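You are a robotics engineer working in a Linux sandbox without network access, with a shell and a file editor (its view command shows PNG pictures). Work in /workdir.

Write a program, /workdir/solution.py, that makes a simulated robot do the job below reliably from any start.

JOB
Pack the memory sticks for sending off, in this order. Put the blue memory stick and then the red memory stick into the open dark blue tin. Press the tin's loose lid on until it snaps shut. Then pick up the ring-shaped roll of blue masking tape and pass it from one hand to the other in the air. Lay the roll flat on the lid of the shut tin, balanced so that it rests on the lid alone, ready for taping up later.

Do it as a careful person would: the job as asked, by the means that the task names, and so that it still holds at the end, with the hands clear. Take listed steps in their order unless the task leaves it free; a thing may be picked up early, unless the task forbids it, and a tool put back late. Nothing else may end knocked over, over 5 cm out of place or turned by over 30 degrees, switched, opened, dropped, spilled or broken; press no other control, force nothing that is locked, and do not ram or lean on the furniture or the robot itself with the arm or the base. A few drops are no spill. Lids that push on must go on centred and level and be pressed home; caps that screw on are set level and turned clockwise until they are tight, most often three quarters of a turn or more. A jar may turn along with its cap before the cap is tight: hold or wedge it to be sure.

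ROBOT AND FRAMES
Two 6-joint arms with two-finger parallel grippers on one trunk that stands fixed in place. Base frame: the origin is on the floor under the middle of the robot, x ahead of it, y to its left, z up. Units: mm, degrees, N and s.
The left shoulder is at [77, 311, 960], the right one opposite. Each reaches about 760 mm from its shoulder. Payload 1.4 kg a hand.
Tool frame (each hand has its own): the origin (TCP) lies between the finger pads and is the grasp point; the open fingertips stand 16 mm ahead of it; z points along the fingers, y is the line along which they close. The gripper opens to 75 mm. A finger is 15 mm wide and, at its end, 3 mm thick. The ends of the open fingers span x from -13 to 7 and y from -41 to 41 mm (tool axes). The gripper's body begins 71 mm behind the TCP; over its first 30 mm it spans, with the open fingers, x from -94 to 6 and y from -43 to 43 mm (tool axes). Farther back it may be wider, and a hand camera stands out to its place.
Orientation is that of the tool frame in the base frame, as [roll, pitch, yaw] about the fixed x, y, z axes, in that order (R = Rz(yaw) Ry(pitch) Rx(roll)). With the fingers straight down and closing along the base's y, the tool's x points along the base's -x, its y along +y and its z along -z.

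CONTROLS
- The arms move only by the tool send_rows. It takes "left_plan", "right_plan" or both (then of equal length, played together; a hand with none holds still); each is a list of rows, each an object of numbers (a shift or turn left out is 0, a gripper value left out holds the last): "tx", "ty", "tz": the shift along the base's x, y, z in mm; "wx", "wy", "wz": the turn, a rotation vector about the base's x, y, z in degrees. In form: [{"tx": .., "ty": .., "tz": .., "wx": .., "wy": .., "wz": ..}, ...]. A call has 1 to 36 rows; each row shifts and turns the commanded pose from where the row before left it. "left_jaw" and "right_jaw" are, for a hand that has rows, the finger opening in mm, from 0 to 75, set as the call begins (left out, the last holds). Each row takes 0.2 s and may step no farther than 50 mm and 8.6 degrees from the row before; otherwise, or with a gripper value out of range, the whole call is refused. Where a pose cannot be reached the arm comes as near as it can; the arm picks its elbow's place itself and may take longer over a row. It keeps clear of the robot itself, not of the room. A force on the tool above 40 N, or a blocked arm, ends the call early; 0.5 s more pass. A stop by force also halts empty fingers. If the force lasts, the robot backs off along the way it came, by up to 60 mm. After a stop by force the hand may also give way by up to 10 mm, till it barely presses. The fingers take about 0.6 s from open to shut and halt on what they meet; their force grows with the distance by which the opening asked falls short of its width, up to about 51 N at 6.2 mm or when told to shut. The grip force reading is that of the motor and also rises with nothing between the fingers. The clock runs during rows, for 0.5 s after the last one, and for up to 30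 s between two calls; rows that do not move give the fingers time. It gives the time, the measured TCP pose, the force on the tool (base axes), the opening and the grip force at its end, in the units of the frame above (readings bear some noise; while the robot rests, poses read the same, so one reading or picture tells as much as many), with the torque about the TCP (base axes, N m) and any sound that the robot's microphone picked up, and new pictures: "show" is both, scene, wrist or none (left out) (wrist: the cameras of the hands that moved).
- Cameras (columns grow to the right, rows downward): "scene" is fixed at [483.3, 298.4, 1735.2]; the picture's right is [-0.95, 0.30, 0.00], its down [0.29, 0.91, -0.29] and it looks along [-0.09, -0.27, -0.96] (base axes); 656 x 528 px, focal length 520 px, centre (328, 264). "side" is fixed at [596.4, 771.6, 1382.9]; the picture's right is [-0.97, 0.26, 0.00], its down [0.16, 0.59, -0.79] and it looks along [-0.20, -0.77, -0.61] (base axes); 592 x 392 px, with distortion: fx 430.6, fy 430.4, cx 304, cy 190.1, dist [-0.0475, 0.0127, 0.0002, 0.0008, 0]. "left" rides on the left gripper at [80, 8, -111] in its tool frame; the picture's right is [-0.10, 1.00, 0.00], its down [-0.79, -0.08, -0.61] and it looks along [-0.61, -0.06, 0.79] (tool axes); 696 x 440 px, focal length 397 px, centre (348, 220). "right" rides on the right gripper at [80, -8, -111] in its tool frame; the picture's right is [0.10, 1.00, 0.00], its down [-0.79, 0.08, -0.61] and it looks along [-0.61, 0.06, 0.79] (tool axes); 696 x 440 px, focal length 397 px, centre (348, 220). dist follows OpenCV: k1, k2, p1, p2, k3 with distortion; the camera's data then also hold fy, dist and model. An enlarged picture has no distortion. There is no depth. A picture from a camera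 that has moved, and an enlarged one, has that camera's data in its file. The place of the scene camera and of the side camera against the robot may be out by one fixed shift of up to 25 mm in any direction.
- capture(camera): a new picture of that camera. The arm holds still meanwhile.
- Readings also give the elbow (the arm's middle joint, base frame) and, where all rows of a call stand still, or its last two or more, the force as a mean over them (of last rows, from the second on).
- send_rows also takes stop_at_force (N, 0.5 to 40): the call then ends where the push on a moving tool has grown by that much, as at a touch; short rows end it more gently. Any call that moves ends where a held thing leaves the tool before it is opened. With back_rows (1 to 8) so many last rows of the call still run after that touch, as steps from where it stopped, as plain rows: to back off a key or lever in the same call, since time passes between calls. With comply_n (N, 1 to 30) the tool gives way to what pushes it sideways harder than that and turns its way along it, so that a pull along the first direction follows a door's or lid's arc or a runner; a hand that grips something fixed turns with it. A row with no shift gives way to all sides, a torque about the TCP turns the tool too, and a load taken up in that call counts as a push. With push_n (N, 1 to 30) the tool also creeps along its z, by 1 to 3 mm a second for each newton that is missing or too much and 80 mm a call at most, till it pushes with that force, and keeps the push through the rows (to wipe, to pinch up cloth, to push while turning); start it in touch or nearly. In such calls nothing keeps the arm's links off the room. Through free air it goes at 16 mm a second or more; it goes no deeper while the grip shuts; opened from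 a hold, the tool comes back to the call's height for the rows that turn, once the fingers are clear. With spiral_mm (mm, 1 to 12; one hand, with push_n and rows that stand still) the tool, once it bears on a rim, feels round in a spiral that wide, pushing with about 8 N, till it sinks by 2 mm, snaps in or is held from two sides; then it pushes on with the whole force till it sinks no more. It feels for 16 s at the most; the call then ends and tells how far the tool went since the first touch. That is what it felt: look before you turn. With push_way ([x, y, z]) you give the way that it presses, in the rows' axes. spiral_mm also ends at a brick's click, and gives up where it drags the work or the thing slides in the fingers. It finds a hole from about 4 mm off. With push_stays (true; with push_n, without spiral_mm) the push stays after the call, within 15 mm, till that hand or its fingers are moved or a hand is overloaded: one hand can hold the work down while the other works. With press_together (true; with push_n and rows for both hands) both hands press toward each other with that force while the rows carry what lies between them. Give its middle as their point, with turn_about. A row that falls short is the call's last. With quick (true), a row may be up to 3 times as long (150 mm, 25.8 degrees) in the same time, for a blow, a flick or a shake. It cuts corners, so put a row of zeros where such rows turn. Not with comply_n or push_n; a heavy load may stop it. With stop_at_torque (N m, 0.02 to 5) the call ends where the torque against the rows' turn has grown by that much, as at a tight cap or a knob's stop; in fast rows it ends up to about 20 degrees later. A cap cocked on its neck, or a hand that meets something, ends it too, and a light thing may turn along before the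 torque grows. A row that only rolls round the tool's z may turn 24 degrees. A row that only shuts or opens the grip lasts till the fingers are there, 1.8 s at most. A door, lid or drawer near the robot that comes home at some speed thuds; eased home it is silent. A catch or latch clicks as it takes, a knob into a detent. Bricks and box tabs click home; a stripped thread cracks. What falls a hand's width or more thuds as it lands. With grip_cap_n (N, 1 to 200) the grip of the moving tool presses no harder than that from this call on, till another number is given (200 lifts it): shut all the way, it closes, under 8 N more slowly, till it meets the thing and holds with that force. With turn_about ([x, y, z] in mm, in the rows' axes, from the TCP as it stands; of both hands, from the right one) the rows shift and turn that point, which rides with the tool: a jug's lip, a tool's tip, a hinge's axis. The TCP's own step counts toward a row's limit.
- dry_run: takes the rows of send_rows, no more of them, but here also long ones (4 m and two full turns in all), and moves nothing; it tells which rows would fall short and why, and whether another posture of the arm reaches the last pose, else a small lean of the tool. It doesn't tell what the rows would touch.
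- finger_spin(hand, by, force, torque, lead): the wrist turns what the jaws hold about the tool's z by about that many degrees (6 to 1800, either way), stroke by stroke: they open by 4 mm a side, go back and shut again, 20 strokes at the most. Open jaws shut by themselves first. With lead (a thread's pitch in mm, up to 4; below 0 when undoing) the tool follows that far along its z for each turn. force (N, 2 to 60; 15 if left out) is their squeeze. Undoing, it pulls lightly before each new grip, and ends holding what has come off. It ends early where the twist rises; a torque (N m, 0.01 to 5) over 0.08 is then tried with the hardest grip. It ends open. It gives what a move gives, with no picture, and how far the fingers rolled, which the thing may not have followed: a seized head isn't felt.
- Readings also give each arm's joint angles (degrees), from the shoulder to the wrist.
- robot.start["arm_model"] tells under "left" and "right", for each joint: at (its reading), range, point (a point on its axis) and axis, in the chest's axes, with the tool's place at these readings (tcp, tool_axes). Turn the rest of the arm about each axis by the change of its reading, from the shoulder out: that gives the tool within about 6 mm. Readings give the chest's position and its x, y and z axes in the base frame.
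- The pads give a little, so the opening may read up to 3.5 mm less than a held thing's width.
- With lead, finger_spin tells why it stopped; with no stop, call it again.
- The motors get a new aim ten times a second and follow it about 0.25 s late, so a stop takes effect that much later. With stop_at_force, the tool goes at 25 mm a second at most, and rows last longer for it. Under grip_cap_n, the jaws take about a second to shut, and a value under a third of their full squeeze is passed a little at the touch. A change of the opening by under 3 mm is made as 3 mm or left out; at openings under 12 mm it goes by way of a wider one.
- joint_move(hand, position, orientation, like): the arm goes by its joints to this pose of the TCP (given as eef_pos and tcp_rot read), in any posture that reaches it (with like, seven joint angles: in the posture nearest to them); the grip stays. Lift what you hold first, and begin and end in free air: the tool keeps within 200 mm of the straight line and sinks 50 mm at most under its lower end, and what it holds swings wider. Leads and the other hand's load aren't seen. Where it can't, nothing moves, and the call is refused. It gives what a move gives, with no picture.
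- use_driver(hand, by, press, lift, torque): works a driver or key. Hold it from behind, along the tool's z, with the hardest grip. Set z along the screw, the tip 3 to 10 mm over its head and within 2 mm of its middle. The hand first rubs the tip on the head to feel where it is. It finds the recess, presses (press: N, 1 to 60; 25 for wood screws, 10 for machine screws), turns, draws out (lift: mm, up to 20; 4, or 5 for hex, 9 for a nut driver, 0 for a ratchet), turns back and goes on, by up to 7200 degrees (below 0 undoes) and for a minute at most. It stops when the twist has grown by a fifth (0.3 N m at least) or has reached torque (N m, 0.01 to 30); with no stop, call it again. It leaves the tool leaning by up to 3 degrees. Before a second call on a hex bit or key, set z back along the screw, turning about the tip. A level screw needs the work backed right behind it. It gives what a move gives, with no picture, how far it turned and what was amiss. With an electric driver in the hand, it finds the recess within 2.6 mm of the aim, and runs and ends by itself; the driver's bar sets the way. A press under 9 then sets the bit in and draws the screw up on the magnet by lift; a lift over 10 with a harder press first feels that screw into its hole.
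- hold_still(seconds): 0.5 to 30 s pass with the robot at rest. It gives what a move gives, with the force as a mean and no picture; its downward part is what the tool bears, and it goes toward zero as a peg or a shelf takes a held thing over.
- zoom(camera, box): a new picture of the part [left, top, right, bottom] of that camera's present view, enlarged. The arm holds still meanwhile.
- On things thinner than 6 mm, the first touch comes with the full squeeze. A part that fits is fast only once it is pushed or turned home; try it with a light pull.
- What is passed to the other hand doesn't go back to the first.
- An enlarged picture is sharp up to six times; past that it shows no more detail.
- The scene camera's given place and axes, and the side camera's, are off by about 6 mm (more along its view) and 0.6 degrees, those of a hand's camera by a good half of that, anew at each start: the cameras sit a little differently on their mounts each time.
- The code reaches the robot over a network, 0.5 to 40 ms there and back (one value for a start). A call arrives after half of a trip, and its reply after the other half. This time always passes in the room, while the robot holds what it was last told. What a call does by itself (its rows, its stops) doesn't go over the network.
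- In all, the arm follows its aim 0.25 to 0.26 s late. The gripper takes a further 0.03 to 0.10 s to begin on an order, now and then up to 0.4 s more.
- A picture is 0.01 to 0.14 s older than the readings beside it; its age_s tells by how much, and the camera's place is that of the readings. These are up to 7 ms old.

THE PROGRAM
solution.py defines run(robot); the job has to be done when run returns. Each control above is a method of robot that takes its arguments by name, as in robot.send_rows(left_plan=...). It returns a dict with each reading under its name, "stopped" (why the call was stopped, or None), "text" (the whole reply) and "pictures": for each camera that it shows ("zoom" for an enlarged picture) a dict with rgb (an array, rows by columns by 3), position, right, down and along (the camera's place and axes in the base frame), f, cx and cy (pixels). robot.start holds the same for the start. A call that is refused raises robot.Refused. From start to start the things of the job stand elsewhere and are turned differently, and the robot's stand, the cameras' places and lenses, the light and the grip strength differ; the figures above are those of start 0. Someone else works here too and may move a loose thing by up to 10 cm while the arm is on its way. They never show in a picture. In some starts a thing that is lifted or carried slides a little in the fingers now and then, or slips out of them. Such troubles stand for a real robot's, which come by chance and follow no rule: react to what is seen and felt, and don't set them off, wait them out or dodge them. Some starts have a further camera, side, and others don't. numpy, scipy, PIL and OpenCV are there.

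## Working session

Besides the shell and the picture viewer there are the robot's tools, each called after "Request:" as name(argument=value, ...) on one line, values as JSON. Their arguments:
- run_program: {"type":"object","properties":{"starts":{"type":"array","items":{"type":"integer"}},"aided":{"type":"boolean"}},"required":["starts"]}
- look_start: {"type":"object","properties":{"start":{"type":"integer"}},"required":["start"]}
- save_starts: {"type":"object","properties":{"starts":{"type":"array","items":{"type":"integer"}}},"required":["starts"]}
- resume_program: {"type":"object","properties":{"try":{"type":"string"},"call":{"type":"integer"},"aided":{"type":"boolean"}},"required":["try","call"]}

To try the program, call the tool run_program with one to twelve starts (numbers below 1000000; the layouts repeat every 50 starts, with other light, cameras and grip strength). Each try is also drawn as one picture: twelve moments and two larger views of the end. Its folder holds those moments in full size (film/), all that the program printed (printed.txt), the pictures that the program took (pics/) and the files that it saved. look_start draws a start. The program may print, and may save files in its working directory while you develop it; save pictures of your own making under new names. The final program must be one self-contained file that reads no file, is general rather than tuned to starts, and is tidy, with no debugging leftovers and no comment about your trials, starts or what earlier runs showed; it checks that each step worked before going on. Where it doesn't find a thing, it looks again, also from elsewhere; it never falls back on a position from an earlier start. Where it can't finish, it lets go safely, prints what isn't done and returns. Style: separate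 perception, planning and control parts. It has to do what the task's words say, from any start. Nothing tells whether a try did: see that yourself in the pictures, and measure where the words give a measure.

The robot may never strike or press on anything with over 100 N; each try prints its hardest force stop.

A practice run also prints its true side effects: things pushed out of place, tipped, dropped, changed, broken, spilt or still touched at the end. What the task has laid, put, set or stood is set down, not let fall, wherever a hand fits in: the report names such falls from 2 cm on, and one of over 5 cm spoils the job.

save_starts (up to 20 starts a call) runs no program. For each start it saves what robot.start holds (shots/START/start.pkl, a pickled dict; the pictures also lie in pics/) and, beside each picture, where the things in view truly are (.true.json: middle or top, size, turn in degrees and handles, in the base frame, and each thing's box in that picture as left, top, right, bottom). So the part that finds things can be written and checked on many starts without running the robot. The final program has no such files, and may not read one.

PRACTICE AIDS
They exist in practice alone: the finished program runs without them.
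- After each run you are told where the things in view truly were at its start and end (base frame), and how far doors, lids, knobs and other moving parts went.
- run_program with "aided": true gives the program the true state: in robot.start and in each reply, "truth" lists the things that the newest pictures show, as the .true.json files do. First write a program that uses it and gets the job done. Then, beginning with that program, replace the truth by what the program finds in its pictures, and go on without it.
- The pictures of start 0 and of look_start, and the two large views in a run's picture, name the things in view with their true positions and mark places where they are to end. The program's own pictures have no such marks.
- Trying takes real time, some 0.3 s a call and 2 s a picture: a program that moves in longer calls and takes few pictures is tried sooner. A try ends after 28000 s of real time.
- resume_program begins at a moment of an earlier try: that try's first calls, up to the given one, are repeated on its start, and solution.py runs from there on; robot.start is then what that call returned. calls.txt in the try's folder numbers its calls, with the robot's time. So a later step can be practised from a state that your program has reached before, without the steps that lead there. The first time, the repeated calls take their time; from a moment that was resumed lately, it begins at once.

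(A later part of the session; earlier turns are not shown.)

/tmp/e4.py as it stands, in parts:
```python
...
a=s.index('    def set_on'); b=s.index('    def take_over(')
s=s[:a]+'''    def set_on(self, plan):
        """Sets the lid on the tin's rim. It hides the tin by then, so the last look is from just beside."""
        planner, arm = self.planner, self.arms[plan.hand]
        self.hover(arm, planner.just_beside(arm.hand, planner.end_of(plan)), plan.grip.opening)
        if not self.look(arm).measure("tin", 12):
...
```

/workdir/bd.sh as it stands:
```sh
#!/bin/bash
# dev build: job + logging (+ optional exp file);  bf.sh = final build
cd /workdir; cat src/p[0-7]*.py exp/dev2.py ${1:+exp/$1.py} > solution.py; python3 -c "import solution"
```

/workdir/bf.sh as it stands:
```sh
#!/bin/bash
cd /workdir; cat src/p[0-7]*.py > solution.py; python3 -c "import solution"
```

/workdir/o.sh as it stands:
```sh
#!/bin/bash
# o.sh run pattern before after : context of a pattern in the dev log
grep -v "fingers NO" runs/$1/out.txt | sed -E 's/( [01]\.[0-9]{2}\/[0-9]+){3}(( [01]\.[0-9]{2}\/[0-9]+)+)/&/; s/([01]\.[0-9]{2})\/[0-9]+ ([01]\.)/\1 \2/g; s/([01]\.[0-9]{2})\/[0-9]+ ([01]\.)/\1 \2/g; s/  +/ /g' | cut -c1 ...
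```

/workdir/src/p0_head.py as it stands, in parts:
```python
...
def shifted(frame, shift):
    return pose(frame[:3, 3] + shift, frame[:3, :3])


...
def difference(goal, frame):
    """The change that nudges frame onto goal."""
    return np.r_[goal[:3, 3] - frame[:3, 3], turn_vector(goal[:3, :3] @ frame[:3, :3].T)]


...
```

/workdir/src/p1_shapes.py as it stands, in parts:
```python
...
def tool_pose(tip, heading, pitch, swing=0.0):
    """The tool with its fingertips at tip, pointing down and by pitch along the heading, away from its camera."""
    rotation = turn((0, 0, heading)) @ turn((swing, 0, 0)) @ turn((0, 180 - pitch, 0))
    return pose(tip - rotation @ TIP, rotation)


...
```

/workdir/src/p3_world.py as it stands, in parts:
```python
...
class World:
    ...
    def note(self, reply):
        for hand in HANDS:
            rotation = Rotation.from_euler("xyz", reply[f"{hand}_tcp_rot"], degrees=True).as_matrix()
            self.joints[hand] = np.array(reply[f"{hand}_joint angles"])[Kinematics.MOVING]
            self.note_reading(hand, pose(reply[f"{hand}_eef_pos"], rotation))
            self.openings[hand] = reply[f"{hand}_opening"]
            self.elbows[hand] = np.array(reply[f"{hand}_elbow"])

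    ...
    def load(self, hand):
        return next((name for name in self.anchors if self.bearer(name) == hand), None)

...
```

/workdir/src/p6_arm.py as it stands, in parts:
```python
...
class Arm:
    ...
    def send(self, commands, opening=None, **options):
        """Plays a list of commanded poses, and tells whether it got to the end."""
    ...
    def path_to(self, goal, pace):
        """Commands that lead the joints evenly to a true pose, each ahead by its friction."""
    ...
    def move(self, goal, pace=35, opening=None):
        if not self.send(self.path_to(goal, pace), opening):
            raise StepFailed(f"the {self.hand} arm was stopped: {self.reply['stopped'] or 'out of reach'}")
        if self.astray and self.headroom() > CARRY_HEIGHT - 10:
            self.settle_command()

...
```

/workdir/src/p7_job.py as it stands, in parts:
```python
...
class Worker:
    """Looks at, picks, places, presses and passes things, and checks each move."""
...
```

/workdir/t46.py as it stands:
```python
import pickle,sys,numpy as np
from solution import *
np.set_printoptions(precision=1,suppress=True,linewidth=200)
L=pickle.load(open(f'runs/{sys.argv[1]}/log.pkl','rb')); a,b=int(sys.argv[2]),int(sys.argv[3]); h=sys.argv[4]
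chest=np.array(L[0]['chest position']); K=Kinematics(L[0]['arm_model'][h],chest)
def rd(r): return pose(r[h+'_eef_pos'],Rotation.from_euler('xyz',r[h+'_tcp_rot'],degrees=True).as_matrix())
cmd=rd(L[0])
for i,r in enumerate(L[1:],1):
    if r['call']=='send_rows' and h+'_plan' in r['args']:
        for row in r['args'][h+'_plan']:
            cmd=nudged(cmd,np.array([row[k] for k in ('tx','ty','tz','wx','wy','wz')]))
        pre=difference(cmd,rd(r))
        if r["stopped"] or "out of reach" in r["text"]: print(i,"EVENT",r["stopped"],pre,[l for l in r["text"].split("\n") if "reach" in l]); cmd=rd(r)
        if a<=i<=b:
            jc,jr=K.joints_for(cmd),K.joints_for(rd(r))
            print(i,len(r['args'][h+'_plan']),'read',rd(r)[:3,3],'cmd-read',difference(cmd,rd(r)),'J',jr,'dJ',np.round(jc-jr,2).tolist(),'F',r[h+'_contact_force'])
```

Request:
run_program(starts=[6519,7620,1301,1402,1503,1604,1705,1806,1907,2008], aided=true)

```text
start 6519: the program ran to its end; ended at 243 s after 137 calls; force stops 0; side effects: none; picture: runs/035_start6519/film.png
truly, at the start (base frame, mm): memory stick middle [450.0, 98.0, 754.0], turned 0.0 degrees; tin middle [356.0, 19.0, 758.0], turned -167.0 degrees; memory stick middle [460.0, -262.0, 754.0], turned 0.0 degrees; masking tape middle [465.0, 327.0, 762.0], turned -156.0 degrees; tin lid middle [460.0, -180.0, 751.0], turned 0.0 degrees; patch lead plug middle [635.0, 0.0, 756.0], turned -112.0 degrees; memory card middle [620.0, 467.0, 772.0], turned -90.0 degrees; memory card middle [620.0, 501.0, 772.0], turned -90.0 degrees; memory card middle [620.0, 433.0, 772.0], turned -90.0 degrees; memory card middle [620.0, 399.0, 772.0], turned -90.0 degrees; card rack middle [620.0, 450.0, 759.0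], turned -90.0 degrees; patch lead plug middle [635.0, 110.0, 756.0], turned 112.0 degrees
truly, at the end (base frame, mm): memory stick middle [355.0, 35.0, 758.0], turned -76.0 degrees; tin middle [359.0, 21.0, 758.0], turned -166.0 degrees; memory stick middle [360.0, 7.0, 758.0], turned 102.0 degrees; masking tape middle [359.0, 17.0, 783.0], turned -114.0 degrees; tin lid middle [359.0, 21.0, 769.0], turned 14.0 degrees; memory card middle [620.0, 467.0, 772.0], turned -90.0 degrees; memory card middle [620.0, 433.0, 772.0], turned -90.0 degrees; memory card middle [620.0, 501.0, 772.0], turned -90.0 degrees; memory card middle [620.0, 399.0, 772.0], turned -90.0 degrees; card rack middle [620.0, 450.0, 759.0], turned -90.0 degrees
truly, parts that move: field recorder stop key slides from 0 (shut) to 2 (open) mm: -0 at the start, -0 to -0 on the way, -0 at the end; recorder level wheel turns from 0 (shut) to 270 (open) degrees: 135 at the start, 135 to 135 on the way, 135 at the end; field recorder record key slides from 0 (shut) to 2 (open) mm: -0 at the start, -0 to -0 on the way, -0 at the end; recorder power switch slides from 0 (shut) to 8 (open) mm: 0 at the start, 0 to 0 on the way, 0 at the end; top pedestal drawer slides from 0 (shut) to 455 (open) mm: 0 at the start, 0 to 0 on the way, 0 at the end; middle pedestal drawer slides from 0 (shut) to 455 (open) mm: 0 at the start, 0 to 0 on the way, 0 at the end; erase key slides from 0 (shut) to 2 (open) mm: -0 at the start, -0 to -0 on the way, -0 at the end; test key slides from 0 (shut) to 2 (open) mm: -0 at the start, -0 to -0 on the way, -0 at the end
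END calls 137 clock 243.2 real 481

start 7620: the program ran to its end; ended at 398 s after 232 calls; force stops 0; side effects: none; picture: runs/035_start7620/film.png
truly, at the start (base frame, mm): memory stick middle [450.0, 148.0, 754.0], turned 0.0 degrees; tin middle [463.0, -35.0, 758.0], turned 54.0 degrees; memory stick middle [460.0, -212.0, 754.0], turned 0.0 degrees; masking tape middle [395.0, 327.0, 762.0], turned -36.0 degrees; tin lid middle [460.0, -130.0, 751.0], turned 0.0 degrees; patch lead plug middle [635.0, 160.0, 756.0], turned 112.0 degrees; patch lead plug middle [635.0, 50.0, 756.0], turned -112.0 degrees; field recorder stop key middle [650.0, 296.0, 790.0], slid to -0.0 (shut 0.0, open 2.0); field recorder record key middle [650.0, 328.0, 790.0], slid to -0.0 (shut 0.0, open 2.0); recorder level wheel middle [670.0, 266.0, 771.0], turned to 135.0 degrees (shut 0.0, open 270.0); patch lead middle [674.0, 107.0, 753.0]; recorder power switch middle [652.0, 372.0, 792.0], slid to 0.0 (shut 0.0, open 8.0); field recorder middle [718.0, 330.0, 769.0], turned -90.0 degrees; memory card middle [620.0, 449.0, 772.0], turned -90.0 degrees; memory card middle [620.0, 483.0, 772.0], turned -90.0 degrees
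truly, at the end (base frame, mm): memory stick middle [429.0, 55.0, 758.0], turned -29.0 degrees; tin middle [440.0, 50.0, 758.0], turned 62.0 degrees; memory stick middle [454.0, 39.0, 758.0], turned -28.0 degrees; masking tape middle [441.0, 46.0, 783.0], turned 4.0 degrees; tin lid middle [440.0, 50.0, 769.0], turned 61.0 degrees; memory card middle [620.0, 449.0, 772.0], turned -90.0 degrees; memory card middle [620.0, 483.0, 772.0], turned -90.0 degrees; memory card middle [620.0, 517.0, 772.0], turned -90.0 degrees; card rack middle [620.0, 500.0, 759.0], turned -90.0 degrees; memory card middle [620.0, 551.0, 772.0], turned -90.0 degrees
truly, parts that move: field recorder stop key slides from 0 (shut) to 2 (open) mm: -0 at the start, -0 to -0 on the way, -0 at the end; field recorder record key slides from 0 (shut) to 2 (open) mm: -0 at the start, -0 to -0 on the way, -0 at the end; recorder level wheel turns from 0 (shut) to 270 (open) degrees: 135 at the start, 135 to 135 on the way, 135 at the end; recorder power switch slides from 0 (shut) to 8 (open) mm: 0 at the start, 0 to 0 on the way, 0 at the end; top pedestal drawer slides from 0 (shut) to 455 (open) mm: 0 at the start, 0 to 0 on the way, 0 at the end; tester switch turns from -12 (shut) to 12 (open) degrees: -12 at the start, -12 to -12 on the way, -12 at the end; test key slides from 0 (shut) to 2 (open) mm: -0 at the start, -0 to -0 on the way, -0 at the end
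Trouble INJECT 17 left None
Trouble: the left arm was stopped: stopped in row 3 (left hand): the force on the tool changed by as much as was asked; the commanded pose now lies onTrouble settle 20 False [0.1 0.  0.  0.  0.  0. ]
Trouble: the right hand met something on its way down.
Trouble INJECT 116 right lid
Trouble: the right arm was stopped: stopped in row 1 (right hand): the force on the tool changed by as much as was asked; the commanded pose now lies Trouble settle 119 False [ 1.3  2.6  3.1  0.6 -0.6  0. ]
END calls 232 clock 397.5 real 651

start 1301: the program ran to its end; ended at 300 s after 163 calls; force stops 0; side effects: none; picture: runs/035_start1301/film.png
truly, at the start (base frame, mm): memory stick middle [550.0, 98.0, 754.0], turned 0.0 degrees; tin middle [584.0, -80.0, 758.0], turned -105.0 degrees; memory stick middle [560.0, -262.0, 754.0], turned 0.0 degrees; masking tape middle [455.0, 167.0, 762.0], turned -76.0 degrees; tin lid middle [560.0, -180.0, 751.0], turned 0.0 degrees
truly, at the end (base frame, mm): memory stick middle [559.0, -75.0, 758.0], turned -16.0 degrees; tin middle [569.0, -77.0, 758.0], turned -105.0 degrees; memory stick middle [582.0, -81.0, 758.0], turned -14.0 degrees; masking tape middle [567.0, -77.0, 783.0], turned -62.0 degrees; tin lid middle [569.0, -77.0, 769.0], turned 75.0 degrees
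truly, parts that move: top pedestal drawer slides from 0 (shut) to 455 (open) mm: 0 at the start, 0 to 0 on the way, 0 at the end; recorder level wheel turns from 0 (shut) to 270 (open) degrees: 135 at the start, 135 to 135 on the way, 135 at the end; field recorder stop key slides from 0 (shut) to 2 (open) mm: -0 at the start, -0 to -0 on the way, -0 at the end; field recorder record key slides from 0 (shut) to 2 (open) mm: -0 at the start, -0 to -0 on the way, -0 at the end; test key slides from 0 (shut) to 2 (open) mm: -0 at the start, -0 to -0 on the way, -0 at the end; middle pedestal drawer slides from 0 (shut) to 455 (open) mm: 0 at the start, 0 to 0 on the way, 0 at the end; recorder power switch slides from 0 (shut) to 8 (open) mm: 0 at the start, 0 to 0 on the way, 0 at the end; tester switch turns from -12 (shut) to 12 (open) degrees: -12 at the start, -12 to -12 on the way, -12 at the end
Trouble: the tin is not where it was.
Trouble INJECT 54 left None
Trouble: the left arm was stopped: stopped in row 1 (left hand): the force on the tool changed by as much as was asked; the commanded pose now lies onTrouble settle 57 False [-0.7  1.2 -0.6  0.2  0.3  0. ]
Trouble INJECT 98 right None
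Trouble: the right arm was stopped: stopped in row 1 (right hand): the force on the tool changed by as much as was asked; the commanded pose now lies Trouble settle 101 False [ 1.1 -1.  -0.1  0.1 -0.  -0.2]
END calls 163 clock 300.3 real 563

start 1402: the program ran to its end; ended at 227 s after 128 calls; force stops 0; side effects: none; picture: runs/035_start1402/film.png
truly, at the start (base frame, mm): memory stick middle [500.0, 98.0, 754.0], turned 0.0 degrees; tin middle [505.0, -59.0, 758.0], turned 42.0 degrees; memory stick middle [510.0, -262.0, 754.0], turned 0.0 degrees; masking tape middle [447.0, 235.0, 762.0], turned -131.0 degrees; tin lid middle [510.0, -180.0, 751.0], turned 0.0 degrees; memory card middle [670.0, 433.0, 772.0], turned -90.0 degrees; memory card middle [670.0, 467.0, 772.0], turned -90.0 degrees; memory card middle [670.0, 399.0, 772.0], turned -90.0 degrees; memory card middle [670.0, 501.0, 772.0], turned -90.0 degrees; card rack middle [670.0, 450.0, 759.0], turned -90.0 degrees
truly, at the end (base frame, mm): memory stick middle [497.0, -52.0, 758.0], turned -48.0 degrees; tin middle [505.0, -59.0, 758.0], turned 43.0 degrees; memory stick middle [515.0, -68.0, 758.0], turned -47.0 degrees; masking tape middle [504.0, -60.0, 783.0], turned -113.0 degrees; tin lid middle [505.0, -59.0, 769.0], turned 43.0 degrees
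truly, parts that move: top pedestal drawer slides from 0 (shut) to 455 (open) mm: 0 at the start, 0 to 0 on the way, 0 at the end; recorder level wheel turns from 0 (shut) to 270 (open) degrees: 135 at the start, 135 to 135 on the way, 135 at the end; field recorder stop key slides from 0 (shut) to 2 (open) mm: -0 at the start, -0 to -0 on the way, -0 at the end; field recorder record key slides from 0 (shut) to 2 (open) mm: -0 at the start, -0 to -0 on the way, -0 at the end; recorder power switch slides from 0 (shut) to 8 (open) mm: 0 at the start, 0 to 0 on the way, 0 at the end; test key slides from 0 (shut) to 2 (open) mm: -0 at the start, -0 to -0 on the way, -0 at the end; middle pedestal drawer slides from 0 (shut) to 455 (open) mm: 0 at the start, 0 to 0 on the way, 0 at the end
Trouble INJECT 62 right None
Trouble: the right arm was stopped: stopped in row 1 (right hand): the force on the tool changed by as much as was asked; the commanded pose now lies Trouble settle 65 False [ 0.  -0.3 -0.4  0.1 -0.   0. ]
END calls 128 clock 227.1 real 494

start 1503: the program ran to its end; ended at 260 s after 157 calls; force stops 0; side effects: none; picture: runs/035_start1503/film.png
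truly, at the start (base frame, mm): memory stick middle [500.0, 148.0, 754.0], turned 0.0 degrees; tin middle [503.0, -34.0, 758.0], turned 48.0 degrees; memory stick middle [510.0, -212.0, 754.0], turned 0.0 degrees; masking tape middle [440.0, 331.0, 762.0], turned 178.0 degrees; tin lid middle [510.0, -130.0, 751.0], turned 0.0 degrees; patch lead plug middle [685.0, 160.0, 756.0], turned 112.0 degrees; patch lead plug middle [685.0, 50.0, 756.0], turned -112.0 degrees; field recorder stop key middle [700.0, 296.0, 790.0], slid to -0.0 (shut 0.0, open 2.0); field recorder record key middle [700.0, 328.0, 790.0], slid to -0.0 (shut 0.0, open 2.0); recorder level wheel middle [720.0, 266.0, 771.0], turned to 135.0 degrees (shut 0.0, open 270.0); patch lead middle [724.0, 107.0, 753.0]
truly, at the end (base frame, mm): memory stick middle [493.0, -25.0, 758.0], turned -43.0 degrees; tin middle [503.0, -33.0, 758.0], turned 48.0 degrees; memory stick middle [513.0, -40.0, 758.0], turned -42.0 degrees; masking tape middle [505.0, -40.0, 783.0], turned -154.0 degrees; tin lid middle [503.0, -33.0, 769.0], turned 48.0 degrees
truly, parts that move: field recorder stop key slides from 0 (shut) to 2 (open) mm: -0 at the start, -0 to -0 on the way, -0 at the end; field recorder record key slides from 0 (shut) to 2 (open) mm: -0 at the start, -0 to -0 on the way, -0 at the end; recorder level wheel turns from 0 (shut) to 270 (open) degrees: 135 at the start, 135 to 135 on the way, 135 at the end; top pedestal drawer slides from 0 (shut) to 455 (open) mm: 0 at the start, 0 to 0 on the way, 0 at the end; recorder power switch slides from 0 (shut) to 8 (open) mm: 0 at the start, 0 to 0 on the way, 0 at the end; test key slides from 0 (shut) to 2 (open) mm: -0 at the start, -0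 to -0 on the way, -0 at the end
Trouble INJECT 30 right None
Trouble: the right arm was stopped: stopped in row 2 (right hand): the force on the tool changed by as much as was asked; the commanded pose now lies Trouble settle 33 False [ 1.6  1.5  2.3  0.  -0.4  0.1]
Trouble: the red stick is not under the hand.
Trouble INJECT 111 left None
Trouble: the left arm was stopped: stopped in row 2 (left hand): the force on the tool changed by as much as was asked; the commanded pose now lies onTrouble settle 114 False [ 2.2  1.1  2.1 -0.2 -0.6  0.1]
END calls 157 clock 260.3 real 497

start 1604: the program ran to its end; ended at 272 s after 149 calls; force stops 0; side effects: none; picture: runs/035_start1604/film.png
truly, at the start (base frame, mm): memory stick middle [550.0, 98.0, 754.0], turned 0.0 degrees; tin middle [475.0, -27.0, 758.0], turned 77.0 degrees; memory stick middle [560.0, -262.0, 754.0], turned 0.0 degrees; masking tape middle [616.0, 254.0, 762.0], turned -3.0 degrees; tin lid middle [560.0, -180.0, 751.0], turned 0.0 degrees
truly, at the end (base frame, mm): memory stick middle [460.0, -26.0, 758.0], turned -13.0 degrees; tin middle [476.0, -27.0, 758.0], turned 77.0 degrees; memory stick middle [489.0, -30.0, 758.0], turned -14.0 degrees; masking tape middle [474.0, -34.0, 783.0], turned 2.0 degrees; tin lid middle [476.0, -27.0, 769.0], turned 77.0 degrees
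truly, parts that move: top pedestal drawer slides from 0 (shut) to 455 (open) mm: 0 at the start, 0 to 0 on the way, 0 at the end; recorder level wheel turns from 0 (shut) to 270 (open) degrees: 135 at the start, 135 to 135 on the way, 135 at the end; field recorder stop key slides from 0 (shut) to 2 (open) mm: -0 at the start, -0 to -0 on the way, -0 at the end; field recorder record key slides from 0 (shut) to 2 (open) mm: -0 at the start, -0 to -0 on the way, -0 at the end; recorder power switch slides from 0 (shut) to 8 (open) mm: 0 at the start, 0 to 0 on the way, 0 at the end; middle pedestal drawer slides from 0 (shut) to 455 (open) mm: 0 at the start, 0 to 0 on the way, 0 at the end
Trouble INJECT 55 right None
Trouble: the right arm was stopped: stopped in row 1 (right hand): the force on the tool changed by as much as was asked; the commanded pose now lies Trouble settle 58 False [ 0.3 -0.5  0.  -0.  -0.  -0.1]
Trouble INJECT 72 right lid
Trouble: the right arm was stopped: stopped in row 1 (right hand): the force on the tool changed by as much as was asked; the commanded pose now lies Trouble settle 75 False [ 0.1 -0.5  1.5 -0.2  0.2 -0. ]
END calls 149 clock 271.7 real 582

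start 1705: the program ran to its end; ended at 296 s after 178 calls; force stops 0; side effects: none; picture: runs/035_start1705/film.png
truly, at the start (base frame, mm): memory stick middle [500.0, 148.0, 754.0], turned 0.0 degrees; tin middle [501.0, -54.0, 758.0], turned 157.0 degrees; memory stick middle [510.0, -212.0, 754.0], turned 0.0 degrees; masking tape middle [415.0, 338.0, 762.0], turned -28.0 degrees; tin lid middle [510.0, -130.0, 751.0], turned 0.0 degrees; patch lead plug middle [685.0, 50.0, 756.0], turned -112.0 degrees; memory card middle [670.0, 483.0, 772.0], turned -90.0 degrees; memory card middle [670.0, 449.0, 772.0], turned -90.0 degrees
truly, at the end (base frame, mm): memory stick middle [458.0, -44.0, 758.0], turned -112.0 degrees; tin middle [461.0, -34.0, 758.0], turned 159.0 degrees; memory stick middle [465.0, -23.0, 758.0], turned 69.0 degrees; masking tape middle [463.0, -36.0, 783.0], turned -14.0 degrees; tin lid middle [461.0, -34.0, 769.0], turned -23.0 degrees
truly, parts that move: top pedestal drawer slides from 0 (shut) to 455 (open) mm: 0 at the start, 0 to 0 on the way, 0 at the end; recorder level wheel turns from 0 (shut) to 270 (open) degrees: 135 at the start, 135 to 135 on the way, 135 at the end; field recorder stop key slides from 0 (shut) to 2 (open) mm: -0 at the start, -0 to -0 on the way, -0 at the end; field recorder record key slides from 0 (shut) to 2 (open) mm: -0 at the start, -0 to -0 on the way, -0 at the end; middle pedestal drawer slides from 0 (shut) to 455 (open) mm: 0 at the start, 0 to 0 on the way, 0 at the end; recorder power switch slides from 0 (shut) to 8 (open) mm: 0 at the start, 0 to 0 on the way, 0 at the end
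Trouble INJECT 28 right None
Trouble: the right arm was stopped: stopped in row 1 (right hand): the force on the tool changed by as much as was asked; the commanded pose now lies Trouble settle 31 False [-0.3 -0.1  0.3 -0.1  0.  -0. ]
Trouble INJECT 98 right lid
Trouble: the right arm was stopped: stopped in row 1 (right hand): the force on the tool changed by as much as was asked; the commanded pose now lies Trouble settle 101 False [ 1.3  0.   1.4  0.1 -0.2 -0. ]
END calls 178 clock 295.8 real 588

start 1806: the program ran to its end; ended at 210 s after 136 calls; force stops 0; side effects: none; picture: runs/035_start1806/film.png
truly, at the start (base frame, mm): memory stick middle [500.0, 48.0, 754.0], turned 0.0 degrees; tin middle [427.0, -104.0, 758.0], turned -58.0 degrees; memory stick middle [510.0, -312.0, 754.0], turned 0.0 degrees; masking tape middle [515.0, 201.0, 762.0], turned -172.0 degrees; tin lid middle [510.0, -230.0, 751.0], turned 0.0 degrees; memory card middle [670.0, 417.0, 772.0], turned -90.0 degrees; memory card middle [670.0, 451.0, 772.0], turned -90.0 degrees; memory card middle [670.0, 383.0, 772.0], turned -90.0 degrees; card rack middle [670.0, 400.0, 759.0], turned -90.0 degrees; memory card middle [670.0, 349.0, 772.0], turned -90.0 degrees
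truly, at the end (base frame, mm): memory stick middle [421.0, -106.0, 758.0], turned 32.0 degrees; tin middle [427.0, -100.0, 758.0], turned -58.0 degrees; memory stick middle [436.0, -96.0, 758.0], turned 32.0 degrees; masking tape middle [425.0, -100.0, 783.0], turned -155.0 degrees; tin lid middle [427.0, -100.0, 769.0], turned -58.0 degrees
truly, parts that move: top pedestal drawer slides from 0 (shut) to 455 (open) mm: 0 at the start, 0 to 0 on the way, 0 at the end; recorder level wheel turns from 0 (shut) to 270 (open) degrees: 135 at the start, 135 to 135 on the way, 135 at the end; field recorder stop key slides from 0 (shut) to 2 (open) mm: -0 at the start, -0 to -0 on the way, -0 at the end; field recorder record key slides from 0 (shut) to 2 (open) mm: -0 at the start, -0 to -0 on the way, -0 at the end; recorder power switch slides from 0 (shut) to 8 (open) mm: 0 at the start, 0 to 0 on the way, 0 at the end; middle pedestal drawer slides from 0 (shut) to 455 (open) mm: 0 at the start, 0 to 0 on the way, 0 at the end; tester switch turns from -12 (shut) to 12 (open) degrees: -12 at the start, -12 to -12 on the way, -12 at the end; test key slides from 0 (shut) to 2 (open) mm: -0 at the start, -0 to -0 on the way, -0 at the end
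Trouble INJECT 35 right None
Trouble: the right arm was stopped: stopped in row 1 (right hand): the force on the tool changed by as much as was asked; the commanded pose now lies Trouble settle 38 False [0.8 0.  1.1 0.1 0.  0.1]
END calls 136 clock 209.8 real 478

start 1907: the program ran to its end; ended at 279 s after 164 calls; force stops 0; side effects: none; picture: runs/035_start1907/film.png
truly, at the start (base frame, mm): memory stick middle [450.0, 98.0, 754.0], turned 0.0 degrees; tin middle [385.0, -93.0, 758.0], turned -99.0 degrees; memory stick middle [460.0, -262.0, 754.0], turned 0.0 degrees; masking tape middle [507.0, 247.0, 762.0], turned -43.0 degrees; tin lid middle [460.0, -180.0, 751.0], turned 0.0 degrees; memory card middle [620.0, 433.0, 772.0], turned -90.0 degrees; memory card middle [620.0, 467.0, 772.0], turned -90.0 degrees; memory card middle [620.0, 399.0, 772.0], turned -90.0 degrees; memory card middle [620.0, 501.0, 772.0], turned -90.0 degrees; card rack middle [620.0, 450.0, 759.0], turned -90.0 degrees; patch lead plug middle [635.0, 0.0, 756.0], turned -112.0 degrees; recorder power switch middle [652.0, 322.0, 792.0], slid to 0.0 (shut 0.0, open 8.0); solid state drive middle [594.0, 680.0, 808.0], turned -90.0 degrees; field recorder record key middle [650.0, 278.0, 790.0], slid to -0.0 (shut 0.0, open 2.0); field recorder stop key middle [650.0, 246.0, 790.0], slid to -0.0 (shut 0.0, open 2.0)
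truly, at the end (base frame, mm): memory stick middle [378.0, -84.0, 758.0], turned -10.0 degrees; tin middle [391.0, -87.0, 758.0], turned -100.0 degrees; memory stick middle [402.0, -94.0, 758.0], turned -10.0 degrees; masking tape middle [393.0, -89.0, 783.0], turned -27.0 degrees; tin lid middle [391.0, -87.0, 769.0], turned 81.0 degrees; card rack middle [620.0, 450.0, 759.0], turned -90.0 degrees
truly, parts that move: recorder power switch slides from 0 (shut) to 8 (open) mm: 0 at the start, 0 to 0 on the way, 0 at the end; field recorder record key slides from 0 (shut) to 2 (open) mm: -0 at the start, -0 to -0 on the way, -0 at the end; field recorder stop key slides from 0 (shut) to 2 (open) mm: -0 at the start, -0 to -0 on the way, -0 at the end; top pedestal drawer slides from 0 (shut) to 455 (open) mm: 0 at the start, 0 to 0 on the way, 0 at the end; recorder level wheel turns from 0 (shut) to 270 (open) degrees: 135 at the start, 135 to 135 on the way, 135 at the end; tester switch turns from -12 (shut) to 12 (open) degrees: -12 at the start, -12 to -12 on the way, -12 at the end; test key slides from 0 (shut) to 2 (open) mm: -0 at the start, -0 to -0 on the way, -0 at the end
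Trouble INJECT 24 left blue stick
Trouble: the left arm was stopped: stopped in row 1 (left hand): the force on the tool changed by as much as was asked; the commanded pose now lies onTrouble settle 27 False [0.1 0.  0.  0.  0.  0. ]
Trouble INJECT 121 left None
Trouble: the left arm was stopped: stopped in row 2 (left hand): the force on the tool changed by as much as was asked; the commanded pose now lies onTrouble settle 124 False [ 1.1  0.6  2.  -0.  -0.1  0.1]
END calls 164 clock 278.5 real 592

start 2008: the program ran to its end; ended at 277 s after 156 calls; force stops 0; side effects: none; picture: runs/035_start2008/film.png
truly, at the start (base frame, mm): memory stick middle [450.0, 98.0, 754.0], turned 0.0 degrees; tin middle [492.0, -19.0, 758.0], turned 95.0 degrees; memory stick middle [460.0, -262.0, 754.0], turned 0.0 degrees; masking tape middle [508.0, 298.0, 762.0], turned 37.0 degrees; tin lid middle [460.0, -180.0, 751.0], turned 0.0 degrees; patch lead plug middle [635.0, 110.0, 756.0], turned 112.0 degrees; patch lead plug middle [635.0, 0.0, 756.0], turned -112.0 degrees; field recorder stop key middle [650.0, 246.0, 790.0], slid to -0.0 (shut 0.0, open 2.0); field recorder record key middle [650.0, 278.0, 790.0], slid to -0.0 (shut 0.0, open 2.0); recorder level wheel middle [670.0, 216.0, 771.0], turned to 135.0 degrees (shut 0.0, open 270.0); recorder power switch middle [652.0, 322.0, 792.0], slid to 0.0 (shut 0.0, open 8.0); patch lead middle [674.0, 57.0, 753.0]; memory card middle [620.0, 399.0, 772.0], turned -90.0 degrees
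truly, at the end (base frame, mm): memory stick middle [480.0, -19.0, 758.0], turned 5.0 degrees; tin middle [494.0, -21.0, 758.0], turned 95.0 degrees; memory stick middle [506.0, -21.0, 758.0], turned 5.0 degrees; masking tape middle [491.0, -23.0, 783.0], turned 60.0 degrees; tin lid middle [494.0, -21.0, 769.0], turned 95.0 degrees; memory card middle [620.0, 433.0, 772.0], turned -90.0 degrees; memory card middle [620.0, 399.0, 772.0], turned -90.0 degrees; card rack middle [620.0, 450.0, 759.0], turned -90.0 degrees; solid state drive middle [594.0, 680.0, 808.0], turned -90.0 degrees
truly, parts that move: field recorder stop key slides from 0 (shut) to 2 (open) mm: -0 at the start, -0 to -0 on the way, -0 at the end; field recorder record key slides from 0 (shut) to 2 (open) mm: -0 at the start, -0 to -0 on the way, -0 at the end; recorder level wheel turns from 0 (shut) to 270 (open) degrees: 135 at the start, 135 to 135 on the way, 135 at the end; recorder power switch slides from 0 (shut) to 8 (open) mm: 0 at the start, 0 to 0 on the way, 0 at the end; top pedestal drawer slides from 0 (shut) to 455 (open) mm: 0 at the start, 0 to 0 on the way, 0 at the end; test key slides from 0 (shut) to 2 (open) mm: -0 at the start, -0 to -0 on the way, -0 at the end; tester switch turns from -12 (shut) to 12 (open) degrees: -12 at the start, -12 to -12 on the way, -12 at the end
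Trouble INJECT 49 right red stick
Trouble: the right arm was stopped: stopped in row 1 (right hand): the force on the tool changed by as much as was asked; the commanded pose now lies Trouble settle 52 False [0.2 0.  0.  0.  0.  0. ]
Trouble INJECT 80 right None
Trouble: the right arm was stopped: stopped in row 1 (right hand): the force on the tool changed by as much as was asked; the commanded pose now lies Trouble settle 83 False [ 0.6 -0.3  0.6  0.  -0.1 -0.1]
END calls 156 clock 276.9 real 553
```

```bash
cd /workdir && grep -E "PLAN|Trouble|down" runs/035_start7620/out.txt | cut -c1-150; ./o.sh 035_start7620 "met something" 12 3
```

```text
PLAN #11 t=19 left blue stick -> tin [ 0. 12.  4.] yaw 0.0 tilt 0.0 pitch 17 open 72 merit 29 
Trouble INJECT 17 left None
  down 18 None [  4.6  -3.  -15.6  -0.3   0.1  -0.2] F [-0.8, 0.2, -0.6] 
Trouble: the left arm was stopped: stopped in row 3 (left hand): the force on the tool changed by as much as was asked; the commanded pose now lies on
Trouble settle 20 False [0.1 0.  0.  0.  0.  0. ]
PLAN #21 t=42 left blue stick -> tin [ 0. 12.  4.] yaw 0.0 tilt 0.0 pitch 17 open 72 merit 29 
  down 27 True [ 0.6 -0.8 -1.3  0.1  0.1  0.1] F [-5.4, 3.4, 4.3] 
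  down 36 True [-0.3 -0.1 -1.2  0.   0.1 -0.1] F [-2.6, 2.2, 1.6] 
PLAN #40 t=73 right red stick -> tin [  0. -12.   4.] yaw 0.0 tilt 0.0 pitch 30 open 72 merit 26 
  down 50 True [ 2.5  2.   0.2  0.3 -0.8  0.1] F [-8.5, -3.6, 9.1] 
  down 65 None [ -4.6   2.  -12.1   0.7   1.   -0.1] F [-4.3, -4.5, 6.7] 
Trouble: the right hand met something on its way down.
  down 71 True [-1.1  1.3  2.   0.1 -0.2 -0. ] F [1.1, 0.2, 2.6] 
PLAN #75 t=132 right red stick -> tin [  0. -12.   4.] yaw 0.0 tilt 0.0 pitch 30 open 72 merit 26 
  down 81 True [ 4.9  3.2 -0.2  0.5 -1.5 -0.4] F [-5.4, -3.2, 8.7] 
  down 90 True [-1.6  2.9  0.1  0.5 -0.3  0. ] F [-4.2, -5.5, 3.4] 
PLAN #95 t=173 right lid -> tin [ 0.  0. 18.] yaw 0.0 tilt 0.0 pitch 17 open 75.0 merit 28 
  down 102 True [ 1.1  3.9 -0.9  0.5 -1.1 -0.1] F [1.5, -1.0, 5.6] 
  down 114 True [-0.8  2.7  1.2  0.4 -0.3 -0.1] F [-2.1, -1.9, 1.3] [ 1. -6. 11.]
Trouble INJECT 116 right lid
Trouble: the right arm was stopped: stopped in row 1 (right hand): the force on the tool changed by as much as was asked; the commanded pose now lies 
Trouble settle 119 False [ 1.3  2.6  3.1  0.6 -0.6  0. ]
  down 124 True [ 1.3  0.6  1.3  0.3 -0.2 -0.1] F [-3.4, -2.0, 2.8] [  19. -182.   -6.]
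PLAN #128 t=227 right lid -> tin [ 0.  0. 18.] yaw 0.0 tilt 0.0 pitch 17 open 75.0 merit 28 
  down 134 True [ 3.9  2.3 -1.   0.3 -1.  -0.1] F [-1.1, -1.1, 5.8] 
  down 146 True [ 1.7  0.7  2.4  0.3 -0.4 -0.2] F [-3.9, -4.1, 1.3] [-2. -5. 11.]
  down 156 True [ 0.2  0.6  1.8  0.  -0.3 -0.1] F [-3.5, -3.8, 0.1] [ 0. -4. 11.]
  down 172 True [-2.  -1.   1.6  0.   0.1  0.3] F [-2.8, -3.5, 0.9] [ 1. -3. 11.]
  down 182 True [-1.  -0.7 -0.9 -0.2  0.1  0. ] F [-5.3, -5.0, 1.3] [ 1.  0. 12.]
PLAN #188 t=300 left roll -> None  pitch 5 open 46 merit 33 35
  down 195 True [ 1.6 -0.9  5.1 -0.3 -0.7  0.2] F [-0.4, 0.2, 1.1] 
  down 226 True [-0.3  2.4  1.9  0.6 -0.1 -0.1] F [-4.5, -4.3, 2.1] 
 jaw 51 right 0 -> 55.0 grip 16.1 F [-5.2, 0.1, 5.2]
 53 r red stick@right ok sh0.8 0.99/85 d1.9/1.7 [ 5.5 0. 16.4] yaw 89.6 tilt 30.6 ERR [ 5.2 0.5 -3.4] 1
 55 r red stick@right ok sh0.8 1.00 1.00 1.00/87 d0.2/0.3 [ 5.5 -0. 16.6] yaw 89.8 tilt 30.5 ERR [6.3 0.9 0.7] 1
 55 r tin@desk ok sh0.9 1.00/141 d6.2/0.8 [443.2 49.7 746.1] yaw 61.0 tilt 0.0 ERR [ 4.2 -0.3 -3.4] 0
 55 r blue stick@tin ok sh0.7 0.98/45 d0.3/0.2 [ 0.9 11.6 4. ] yaw 0.4 tilt 0.0 ERR [ 4.5 -0.8 -4. ] 0
 58 r red stick@right ok sh0.9 1.00/86 d0.2/0.3 [ 5.4 -0. 16.8] yaw 89.9 tilt 30.8 ERR [ 4. 1. -3.3] 1
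 58 r tin@desk ok sh0.9 1.00/175 d1.4/0.1 [443.6 50.2 745.9] yaw 61.2 tilt 0.0 ERR [ 4.6 0.3 -3.6] 0
 61 r red stick@right ok sh0.9 1.00/86 d0.1/0.2 [ 5.3 -0. 16.9] yaw 89.9 tilt 30.9 ERR [ 3.7 0.5 -3.6] 1
 61 r tin@desk ok sh0.9 1.00/172 d0.3/0.1 [443.7 50.4 745.9] yaw 61.2 tilt 0.0 ERR [ 4.7 0.4 -3.6] 0
 64 r red stick@right ok sh0.9 1.00/86 d0.1/0.2 [ 5.3 -0.1 17. ] yaw 90.0 tilt 31.1 ERR [ 3.5 0.8 -4.7] -0
 64 r tin@desk ok sh1.0 1.00/174 d0.3/0.1 [443.7 50.4 745.9] yaw 61.2 tilt 0.0 ERR [ 4.7 0.4 -3.6] 0
 down 65 None [ -4.6 2. -12.1 0.7 1. -0.1] F [-4.3, -4.5, 6.7] 
Trouble: the right hand met something on its way down.
 67 r red stick@right ok sh0.9 0.93 0.92 0.91 0.67 0.76 0.91 0.92 0.76 0.70 0.92 0.92 0.92 0.92 0.72 0.86 0.67 0.92 0.16 0.92 0.16 0.92 0.60 0.91 0.64 0.92 0.23/21 d0.1/0
 70 r red stick@right ok sh0.9 1.00/85 d0.1/0.2 [ 5.2 -0. 17.1] yaw 89.9 tilt 31.3 ERR [ 3.1 2.8 -7.2] 0
 down 71 True [-1.1 1.3 2. 0.1 -0.2 -0. ] F [1.1, 0.2, 2.6] 
```

```bash
cd /workdir && python3 t46.py 035_start7620 42 66 right | cut -c1-190; python3 t46.py 035_start7620 76 92 right | cut -c1-190
```

```text
42 20 read [ 429.1 -222.8  821.7] cmd-read [-1.1  2.4 -2.4  0.2 -0.2  0.1] J [11.9 40.8 86.  54.  89.7 -1.8] dJ [0.32, -0.14, 0.78, -0.89, -0.11, 0.21] F [-8.3, -1.3, 0.3]
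44 9 read [ 455.2 -217.2  803.5] cmd-read [-1.7  1.2  5.1  0.3 -1.  -0.5] J [ 13.5  25.8 118.1   7.6  96.5   8.8] dJ [0.26, -1.48, 1.23, -0.74, 0.28, 0.68] F [3.6, 0.1, -1.9]
45 6 read [ 457.6 -214.7  778.1] cmd-read [-5.1  1.4 -3.9 -0.2  0.2 -0.1] J [ 13.8  30.2 118.6   2.9  96.8   9.4] dJ [0.47, 0.0, 1.16, -0.9, 0.36, 0.46] F [1.2, -0.9, 2.4]
47 4 read [ 451.3 -222.3  805.3] cmd-read [-4.5  0.   3.7  0.5  0.2 -0. ] J [ 12.9  25.  118.6   8.5  96.3   8.4] dJ [-0.06, -1.26, 0.81, 0.56, -0.45, 0.18] F [3.8, 1.2, -1.3]
48 6 read [ 452.2 -218.3  778.7] cmd-read [-4.3  0.9 -3.2 -0.   0.3 -0.1] J [ 13.5  29.6 118.9   4.2  96.6   9.1] dJ [0.28, 0.02, 0.87, -0.56, 0.13, 0.38] F [0.5, -1.6, 3.4]
50 9 read [ 452.  -216.   761.2] cmd-read [ 0.7  4.1 -7.3  0.5 -0.3  0.1] J [ 13.7  32.8 118.6   2.2  96.4   9.4] dJ [0.37, 1.28, 0.24, -1.91, -0.3, 0.42] F [-8.5, -3.6, 9.1]
51 4 read [ 457.6 -213.1  760.9] cmd-read [-4.9  1.2 -7.   0.4  0.8 -0.1] J [ 14.   33.3 118.2   0.9  96.5   9.4] dJ [0.12, 0.77, 0.63, -0.68, -0.41, 0.46] F [-5.2, 0.1, 5.2]
52 7 read [ 457.8 -214.2  803.9] cmd-read [ 2.8  1.8  8.8  0.4 -1.2  0.1] J [ 13.8  27.  115.5  10.5  96.6   9.3] dJ [0.11, -1.34, 0.04, 0.04, -0.08, 0.06] F [-1.7, -0.9, -1.8]
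54 15 read [416.2  52.3 815.7] cmd-read [-3.2  0.9 -1.5 -0.7 -0.5 -0.2] J [ 49.4  58.2  55.4  62.1 118.2  74.1] dJ [0.64, 0.18, 0.14, 0.32, 0.93, 0.93] F [-2.8, -5.2, 0.8]
56 4 read [448.6  28.4 807.7] cmd-read [-2.5 -2.5 -3.  -0.7 -0.  -0.1] J [ 45.   59.4  55.   58.9 118.3  68.5] dJ [0.16, -0.24, 1.22, -0.42, 0.49, 0.18] F [4.9, 7.2, -0.2]
57 4 read [451.2  35.3 795.9] cmd-read [-3.9  1.1 -3.5 -0.2 -0.   0.2] J [ 45.4  61.7  53.4  58.  118.6  69.3] dJ [0.46, -0.15, 1.13, -0.67, 0.22, 0.33] F [0.0, -0.7, 1.3]
59 3 read [446.2  28.9 808.2] cmd-read [-2.4  3.   7.9  0.5 -0.4  0.3] J [ 45.2  59.3  55.1  59.3 118.3  68.6] dJ [0.4, -1.24, 0.56, 0.09, -0.08, 0.15] F [0.3, 1.2, -0.8]
60 4 read [451.1  36.  796.1] cmd-read [-3.5  1.4 -3.6 -0.3 -0.2  0.1] J [ 45.4  61.9  52.9  58.3 118.4  69.3] dJ [0.51, -0.06, 1.01, -0.69, 0.41, 0.36] F [0.2, -0.5, 0.9]
62 3 read [446.4  30.7 808.6] cmd-read [-1.3  0.4  7.9  0.2 -0.8  0. ] J [ 45.4  59.7  54.3  59.7 118.4  68.9] dJ [0.27, -1.52, 1.18, -0.24, 0.44, 0.22] F [5.5, 6.0, -1.5]
63 4 read [452.   37.3 798.7] cmd-read [-4.4  0.3 -6.2 -0.6  0.  -0. ] J [ 45.4  61.7  52.7  58.2 118.4  69.1] dJ [0.51, 0.23, 1.03, -0.53, 0.46, 0.57] F [-4.7, -6.2, 1.8]
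65 12 read [452.8  38.8 782.6] cmd-read [ -7.2   0.9 -22.4   0.    1.2  -0.2] J [ 45.9  64.   52.2  56.9 119.6  69.3] dJ [0.36, 1.71, 1.66, -2.17, -0.83, 0.77] F [-4.3, -4.5, 6.7]
66 5 read [453.2  36.1 805.5] cmd-read [ 1.   4.1 13.8  1.3 -1.4  0.1] J [ 45.6  63.6  47.6  62.9 119.6  69.1] dJ [0.26, -2.24, 1.27, -0.85, 0.08, 0.18] F [0.4, -0.3, -1.7]
117 EVENT stopped in row 1 (right hand): the force on the tool changed by as much as was asked; the commanded pose now lies on the row's line, as far along as the tool got [ 0.3  1.3 35.7  0
76 20 read [ 432.9 -222.3  827. ] cmd-read [-2.3  3.2 -1.3 -0.1  0.3  0.2] J [11.9 41.5 83.4 56.3 89.3 -3.7] dJ [0.51, 0.1, 0.21, 0.03, 0.02, 0.33] F [-2.0, -1.0, 1.2]
78 9 read [ 453.2 -222.9  806.5] cmd-read [-1.3  1.9  3.7  0.2 -1.3 -0.4] J [ 12.6  25.5 117.2  10.1  95.8   7.5] dJ [0.42, -1.31, 1.44, -1.33, 0.46, 0.68] F [3.3, 0.9, -1.4]
79 6 read [ 455.9 -219.1  779. ] cmd-read [-4.7  0.9 -3.2 -0.3  0.1 -0.2] J [ 13.1  30.1 117.8   4.9  96.    8.1] dJ [0.45, -0.08, 1.09, -0.76, 0.54, 0.5] F [-0.4, -1.1, 2.0]
81 9 read [ 453.7 -217.7  761.7] cmd-read [ 1.   3.  -9.2  0.2 -0.7 -0.5] J [ 13.4  33.2 117.4   3.5  96.2   8.3] dJ [0.47, 1.48, 0.63, -2.78, 0.45, 0.86] F [-5.4, -3.2, 8.7]
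82 4 read [ 461.  -214.1  760.9] cmd-read [-6.3 -0.6 -8.4 -0.3  1.1 -0.2] J [ 13.7  33.7 117.5   1.1  96.4   8.9] dJ [0.18, 0.95, 0.58, -0.33, 0.2, 0.3] F [-2.9, -2.3, 5.6]
83 7 read [ 461.6 -215.4  804.2] cmd-read [ 2.1  2.   8.7  0.2 -1.3  0.2] J [ 13.5  27.5 114.7  10.7  96.3   8.9] dJ [0.24, -1.44, 0.27, -0.13, 0.1, -0.02] F [-0.1, -0.3, -2.8]
85 15 read [418.2  54.3 817.8] cmd-read [-3.8  0.5 -2.1 -0.7 -0.3  0. ] J [ 49.5  59.1  53.2  63.4 118.6  74.2] dJ [0.58, 0.03, 0.52, 0.08, 0.68, 0.61] F [3.4, 4.6, 0.4]
87 4 read [448.4  32.  813.8] cmd-read [-1.3 -1.3  3.   0.3 -0.3  0.3] J [ 45.3  59.2  53.9  59.9 118.3  69. ] dJ [0.01, -1.44, 2.1, -1.22, 0.0, -0.34] F [4.0, 5.5, -0.6]
88 5 read [447.   34.1 793. ] cmd-read [-2.5  0.7 -3.1 -0.1 -0.5 -0. ] J [ 45.6  62.1  53.2  58.9 118.5  69.2] dJ [0.4, -0.52, 1.81, -1.41, 0.46, 0.41] F [-2.6, -5.7, 1.1]
90 10 read [450.   38.4 771. ] cmd-read [ -4.8   2.3 -10.6  -0.    0.2   0. ] J [ 45.7  65.1  52.4  56.4 118.6  69.4] dJ [0.53, 0.64, 1.19, -1.43, -0.05, 0.56] F [-4.2, -5.5, 3.4]
91 4 read [451.9  40.3 770.8] cmd-read [ -6.7   0.4 -10.4  -0.5   0.6   0.1] J [ 45.7  65.2  52.4  55.7 118.6  69.4] dJ [0.54, 0.59, 1.22, -0.79, -0.03, 0.5] F [-0.7, -1.1, 2.8]
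92 7 read [452.6  37.5 807.7] cmd-read [ 0.5  4.1 11.3  1.  -1.   0.1] J [ 45.4  63.2  47.7  63.  118.5  69.2] dJ [0.28, -1.58, 0.55, -0.35, 0.03, 0.15] F [0.2, 0.0, -2.1]
117 EVENT stopped in row 1 (right hand): the force on the tool changed by as much as was asked; the commanded pose now lies on the row's line, as far along as the tool got [ 0.3  1.3 35.7  0
```

```bash
cd /workdir && python3 t46.py 035_start7620 0 43 right | cut -c1-190; python3 - <<'E'
import pickle
L=pickle.load(open('/workdir/runs/035_start7620/log.pkl','rb'))
for i in range(0,43):
    r=L[i]
    if 'right_eef_pos' in r: print(i,r['call'],[k for k in r.get('args',{}) if 'plan' in k],r['right_eef_pos'],r['right_tcp_rot'])
E
```

```text
2 16 read [ 240.4 -462.7  960.8] cmd-read [-1.6  1.2  1.4  0.1 -0.3  0.2] J [-41.7   3.  105.8  70.7  90.6   0.1] dJ [-0.19, -0.61, 0.29, 0.15, -0.32, -0.39] F [4.5, -3.7, 0.8]
10 30 read [432.4 -46.5 837.1] cmd-read [-0.6  1.2 -3.3 -0.4  0.3  0.3] J [34.1 50.7 63.7 60.3 89.6 -0.2] dJ [0.23, 0.73, -0.54, 0.23, 0.14, -0.05] F [-3.7, -2.9, 1.1]
12 24 read [ 240.3 -460.   956.2] cmd-read [-2.4  0.9  0.9  0.1 -0.2 -0.2] J [-41.4   3.6 106.4  70.5  90.3   0.3] dJ [-0.33, -0.62, 0.44, 0.09, -0.2, -0.13] F [4.5, -3.7, 1.2]
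42 20 read [ 429.1 -222.8  821.7] cmd-read [-1.1  2.4 -2.4  0.2 -0.2  0.1] J [11.9 40.8 86.  54.  89.7 -1.8] dJ [0.32, -0.14, 0.78, -0.89, -0.11, 0.21] F [-8.3, -1.3, 0.3]
117 EVENT stopped in row 1 (right hand): the force on the tool changed by as much as was asked; the commanded pose now lies on the row's line, as far along as the tool got [ 0.3  1.3 35.7  0
0 start [] [310.7, -115.1, 958.5] [179.8, -0.6, -179.8]
1 send_rows ['left_plan'] [310.7, -115.1, 958.5] [179.8, -0.6, -179.8]
2 send_rows ['right_plan'] [240.4, -462.7, 960.8] [-179.4, 0.5, 138.2]
10 send_rows ['right_plan'] [432.4, -46.5, 837.1] [179.6, 5.3, -145.7]
12 send_rows ['right_plan'] [240.3, -460.0, 956.2] [-179.7, -0.5, 138.3]
13 send_rows ['left_plan'] [240.0, -460.0, 956.1] [-179.7, -0.6, 138.3]
15 send_rows ['left_plan'] [239.9, -459.9, 956.0] [-179.7, -0.6, 138.3]
16 send_rows ['left_plan'] [239.9, -459.9, 956.0] [-179.7, -0.6, 138.2]
18 send_rows ['left_plan'] [240.1, -459.9, 956.0] [-179.7, -0.6, 138.3]
19 send_rows ['left_plan'] [240.0, -459.9, 956.0] [-179.7, -0.6, 138.3]
20 joint_move [] [240.0, -459.9, 956.0] [-179.7, -0.6, 138.3]
21 send_rows ['left_plan'] [240.0, -459.9, 956.0] [-179.7, -0.6, 138.3]
22 send_rows ['left_plan'] [240.1, -459.9, 956.0] [-179.7, -0.6, 138.3]
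24 send_rows ['left_plan'] [240.0, -459.9, 956.0] [-179.7, -0.6, 138.3]
25 send_rows ['left_plan'] [240.0, -459.9, 956.0] [-179.7, -0.6, 138.3]
27 send_rows ['left_plan'] [240.0, -459.9, 956.0] [-179.7, -0.6, 138.3]
28 send_rows ['left_plan'] [240.0, -459.9, 956.0] [-179.7, -0.6, 138.3]
29 send_rows ['left_plan'] [240.0, -459.9, 956.0] [-179.7, -0.6, 138.3]
31 send_rows ['left_plan'] [240.0, -459.9, 956.0] [-179.7, -0.6, 138.3]
33 send_rows ['left_plan'] [240.0, -459.9, 956.0] [-179.7, -0.6, 138.3]
34 send_rows ['left_plan'] [240.0, -459.9, 956.0] [-179.7, -0.6, 138.3]
36 send_rows ['left_plan'] [240.0, -459.9, 956.0] [-179.7, -0.6, 138.3]
37 send_rows ['left_plan'] [240.0, -459.9, 956.0] [-179.7, -0.6, 138.3]
38 send_rows ['left_plan'] [240.0, -459.9, 956.0] [-179.7, -0.6, 138.3]
39 send_rows ['left_plan'] [240.0, -459.9, 956.0] [-179.7, -0.6, 138.3]
41 send_rows ['left_plan'] [240.0, -459.9, 956.0] [-179.7, -0.6, 138.3]
42 send_rows ['right_plan'] [429.1, -222.8, 821.7] [179.7, -0.8, -166.3]
```

```bash
cd /workdir && cat > exp/e38.py <<'E'

import re
def main(robot):
    w=Worker(robot); arm=w.arms['right']; left=w.arms['left']; W=w.world
    def probe(tag):
        out=[]
        for row in (dict(tx=500),dict(tz=900),dict(ty=-700)):
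            r=robot.r.dry_run(right_plan=[row]); out+=re.findall(r'short by ([\d.]+)',r['text'])[:1]
        print('Trouble',tag,'cmd-read',difference(arm.command,W.readings['right'])[:3],out)
    def jm(a,P):
        r=robot.joint_move(hand=a.hand,position=P[:3,3].tolist(),orientation=Rotation.from_matrix(P[:3,:3]).as_euler('xyz',degrees=True).tolist(),like=list(a.reply[a.hand+'_joint angles']))
        W.note(r); a.command=P
    A=tool_pose(np.array([420,-200,860.]),10,15); B=tool_pose(np.array([380,-260,950.]),20,10)
    LA=tool_pose(np.array([420,300,860.]),0,15); LB=tool_pose(np.array([380,360,950.]),0,10)
    left.move(LA); arm.move(B); arm.move(A); P=arm.command.copy(); probe('tracked')
    left.move(LB); probe('left moved')
    left.send(left.path_to(LA,20),stop_at_force=0.5); print('Trouble',left.reply['stopped'][:30]); probe('left stopped')
    jm(arm,B); jm(arm,P); probe('right jm')
    jm(left,LB); probe('left jm')
    jm(arm,B); jm(arm,P); probe('right jm')
    left.command=W.readings['left']; left.send([shifted(left.command,(400,0,0))]); print('Trouble','reach' in left.reply['text']); probe('left short')
    jm(left,LB)
E
./bd.sh e38
```

```text
(no output)
```

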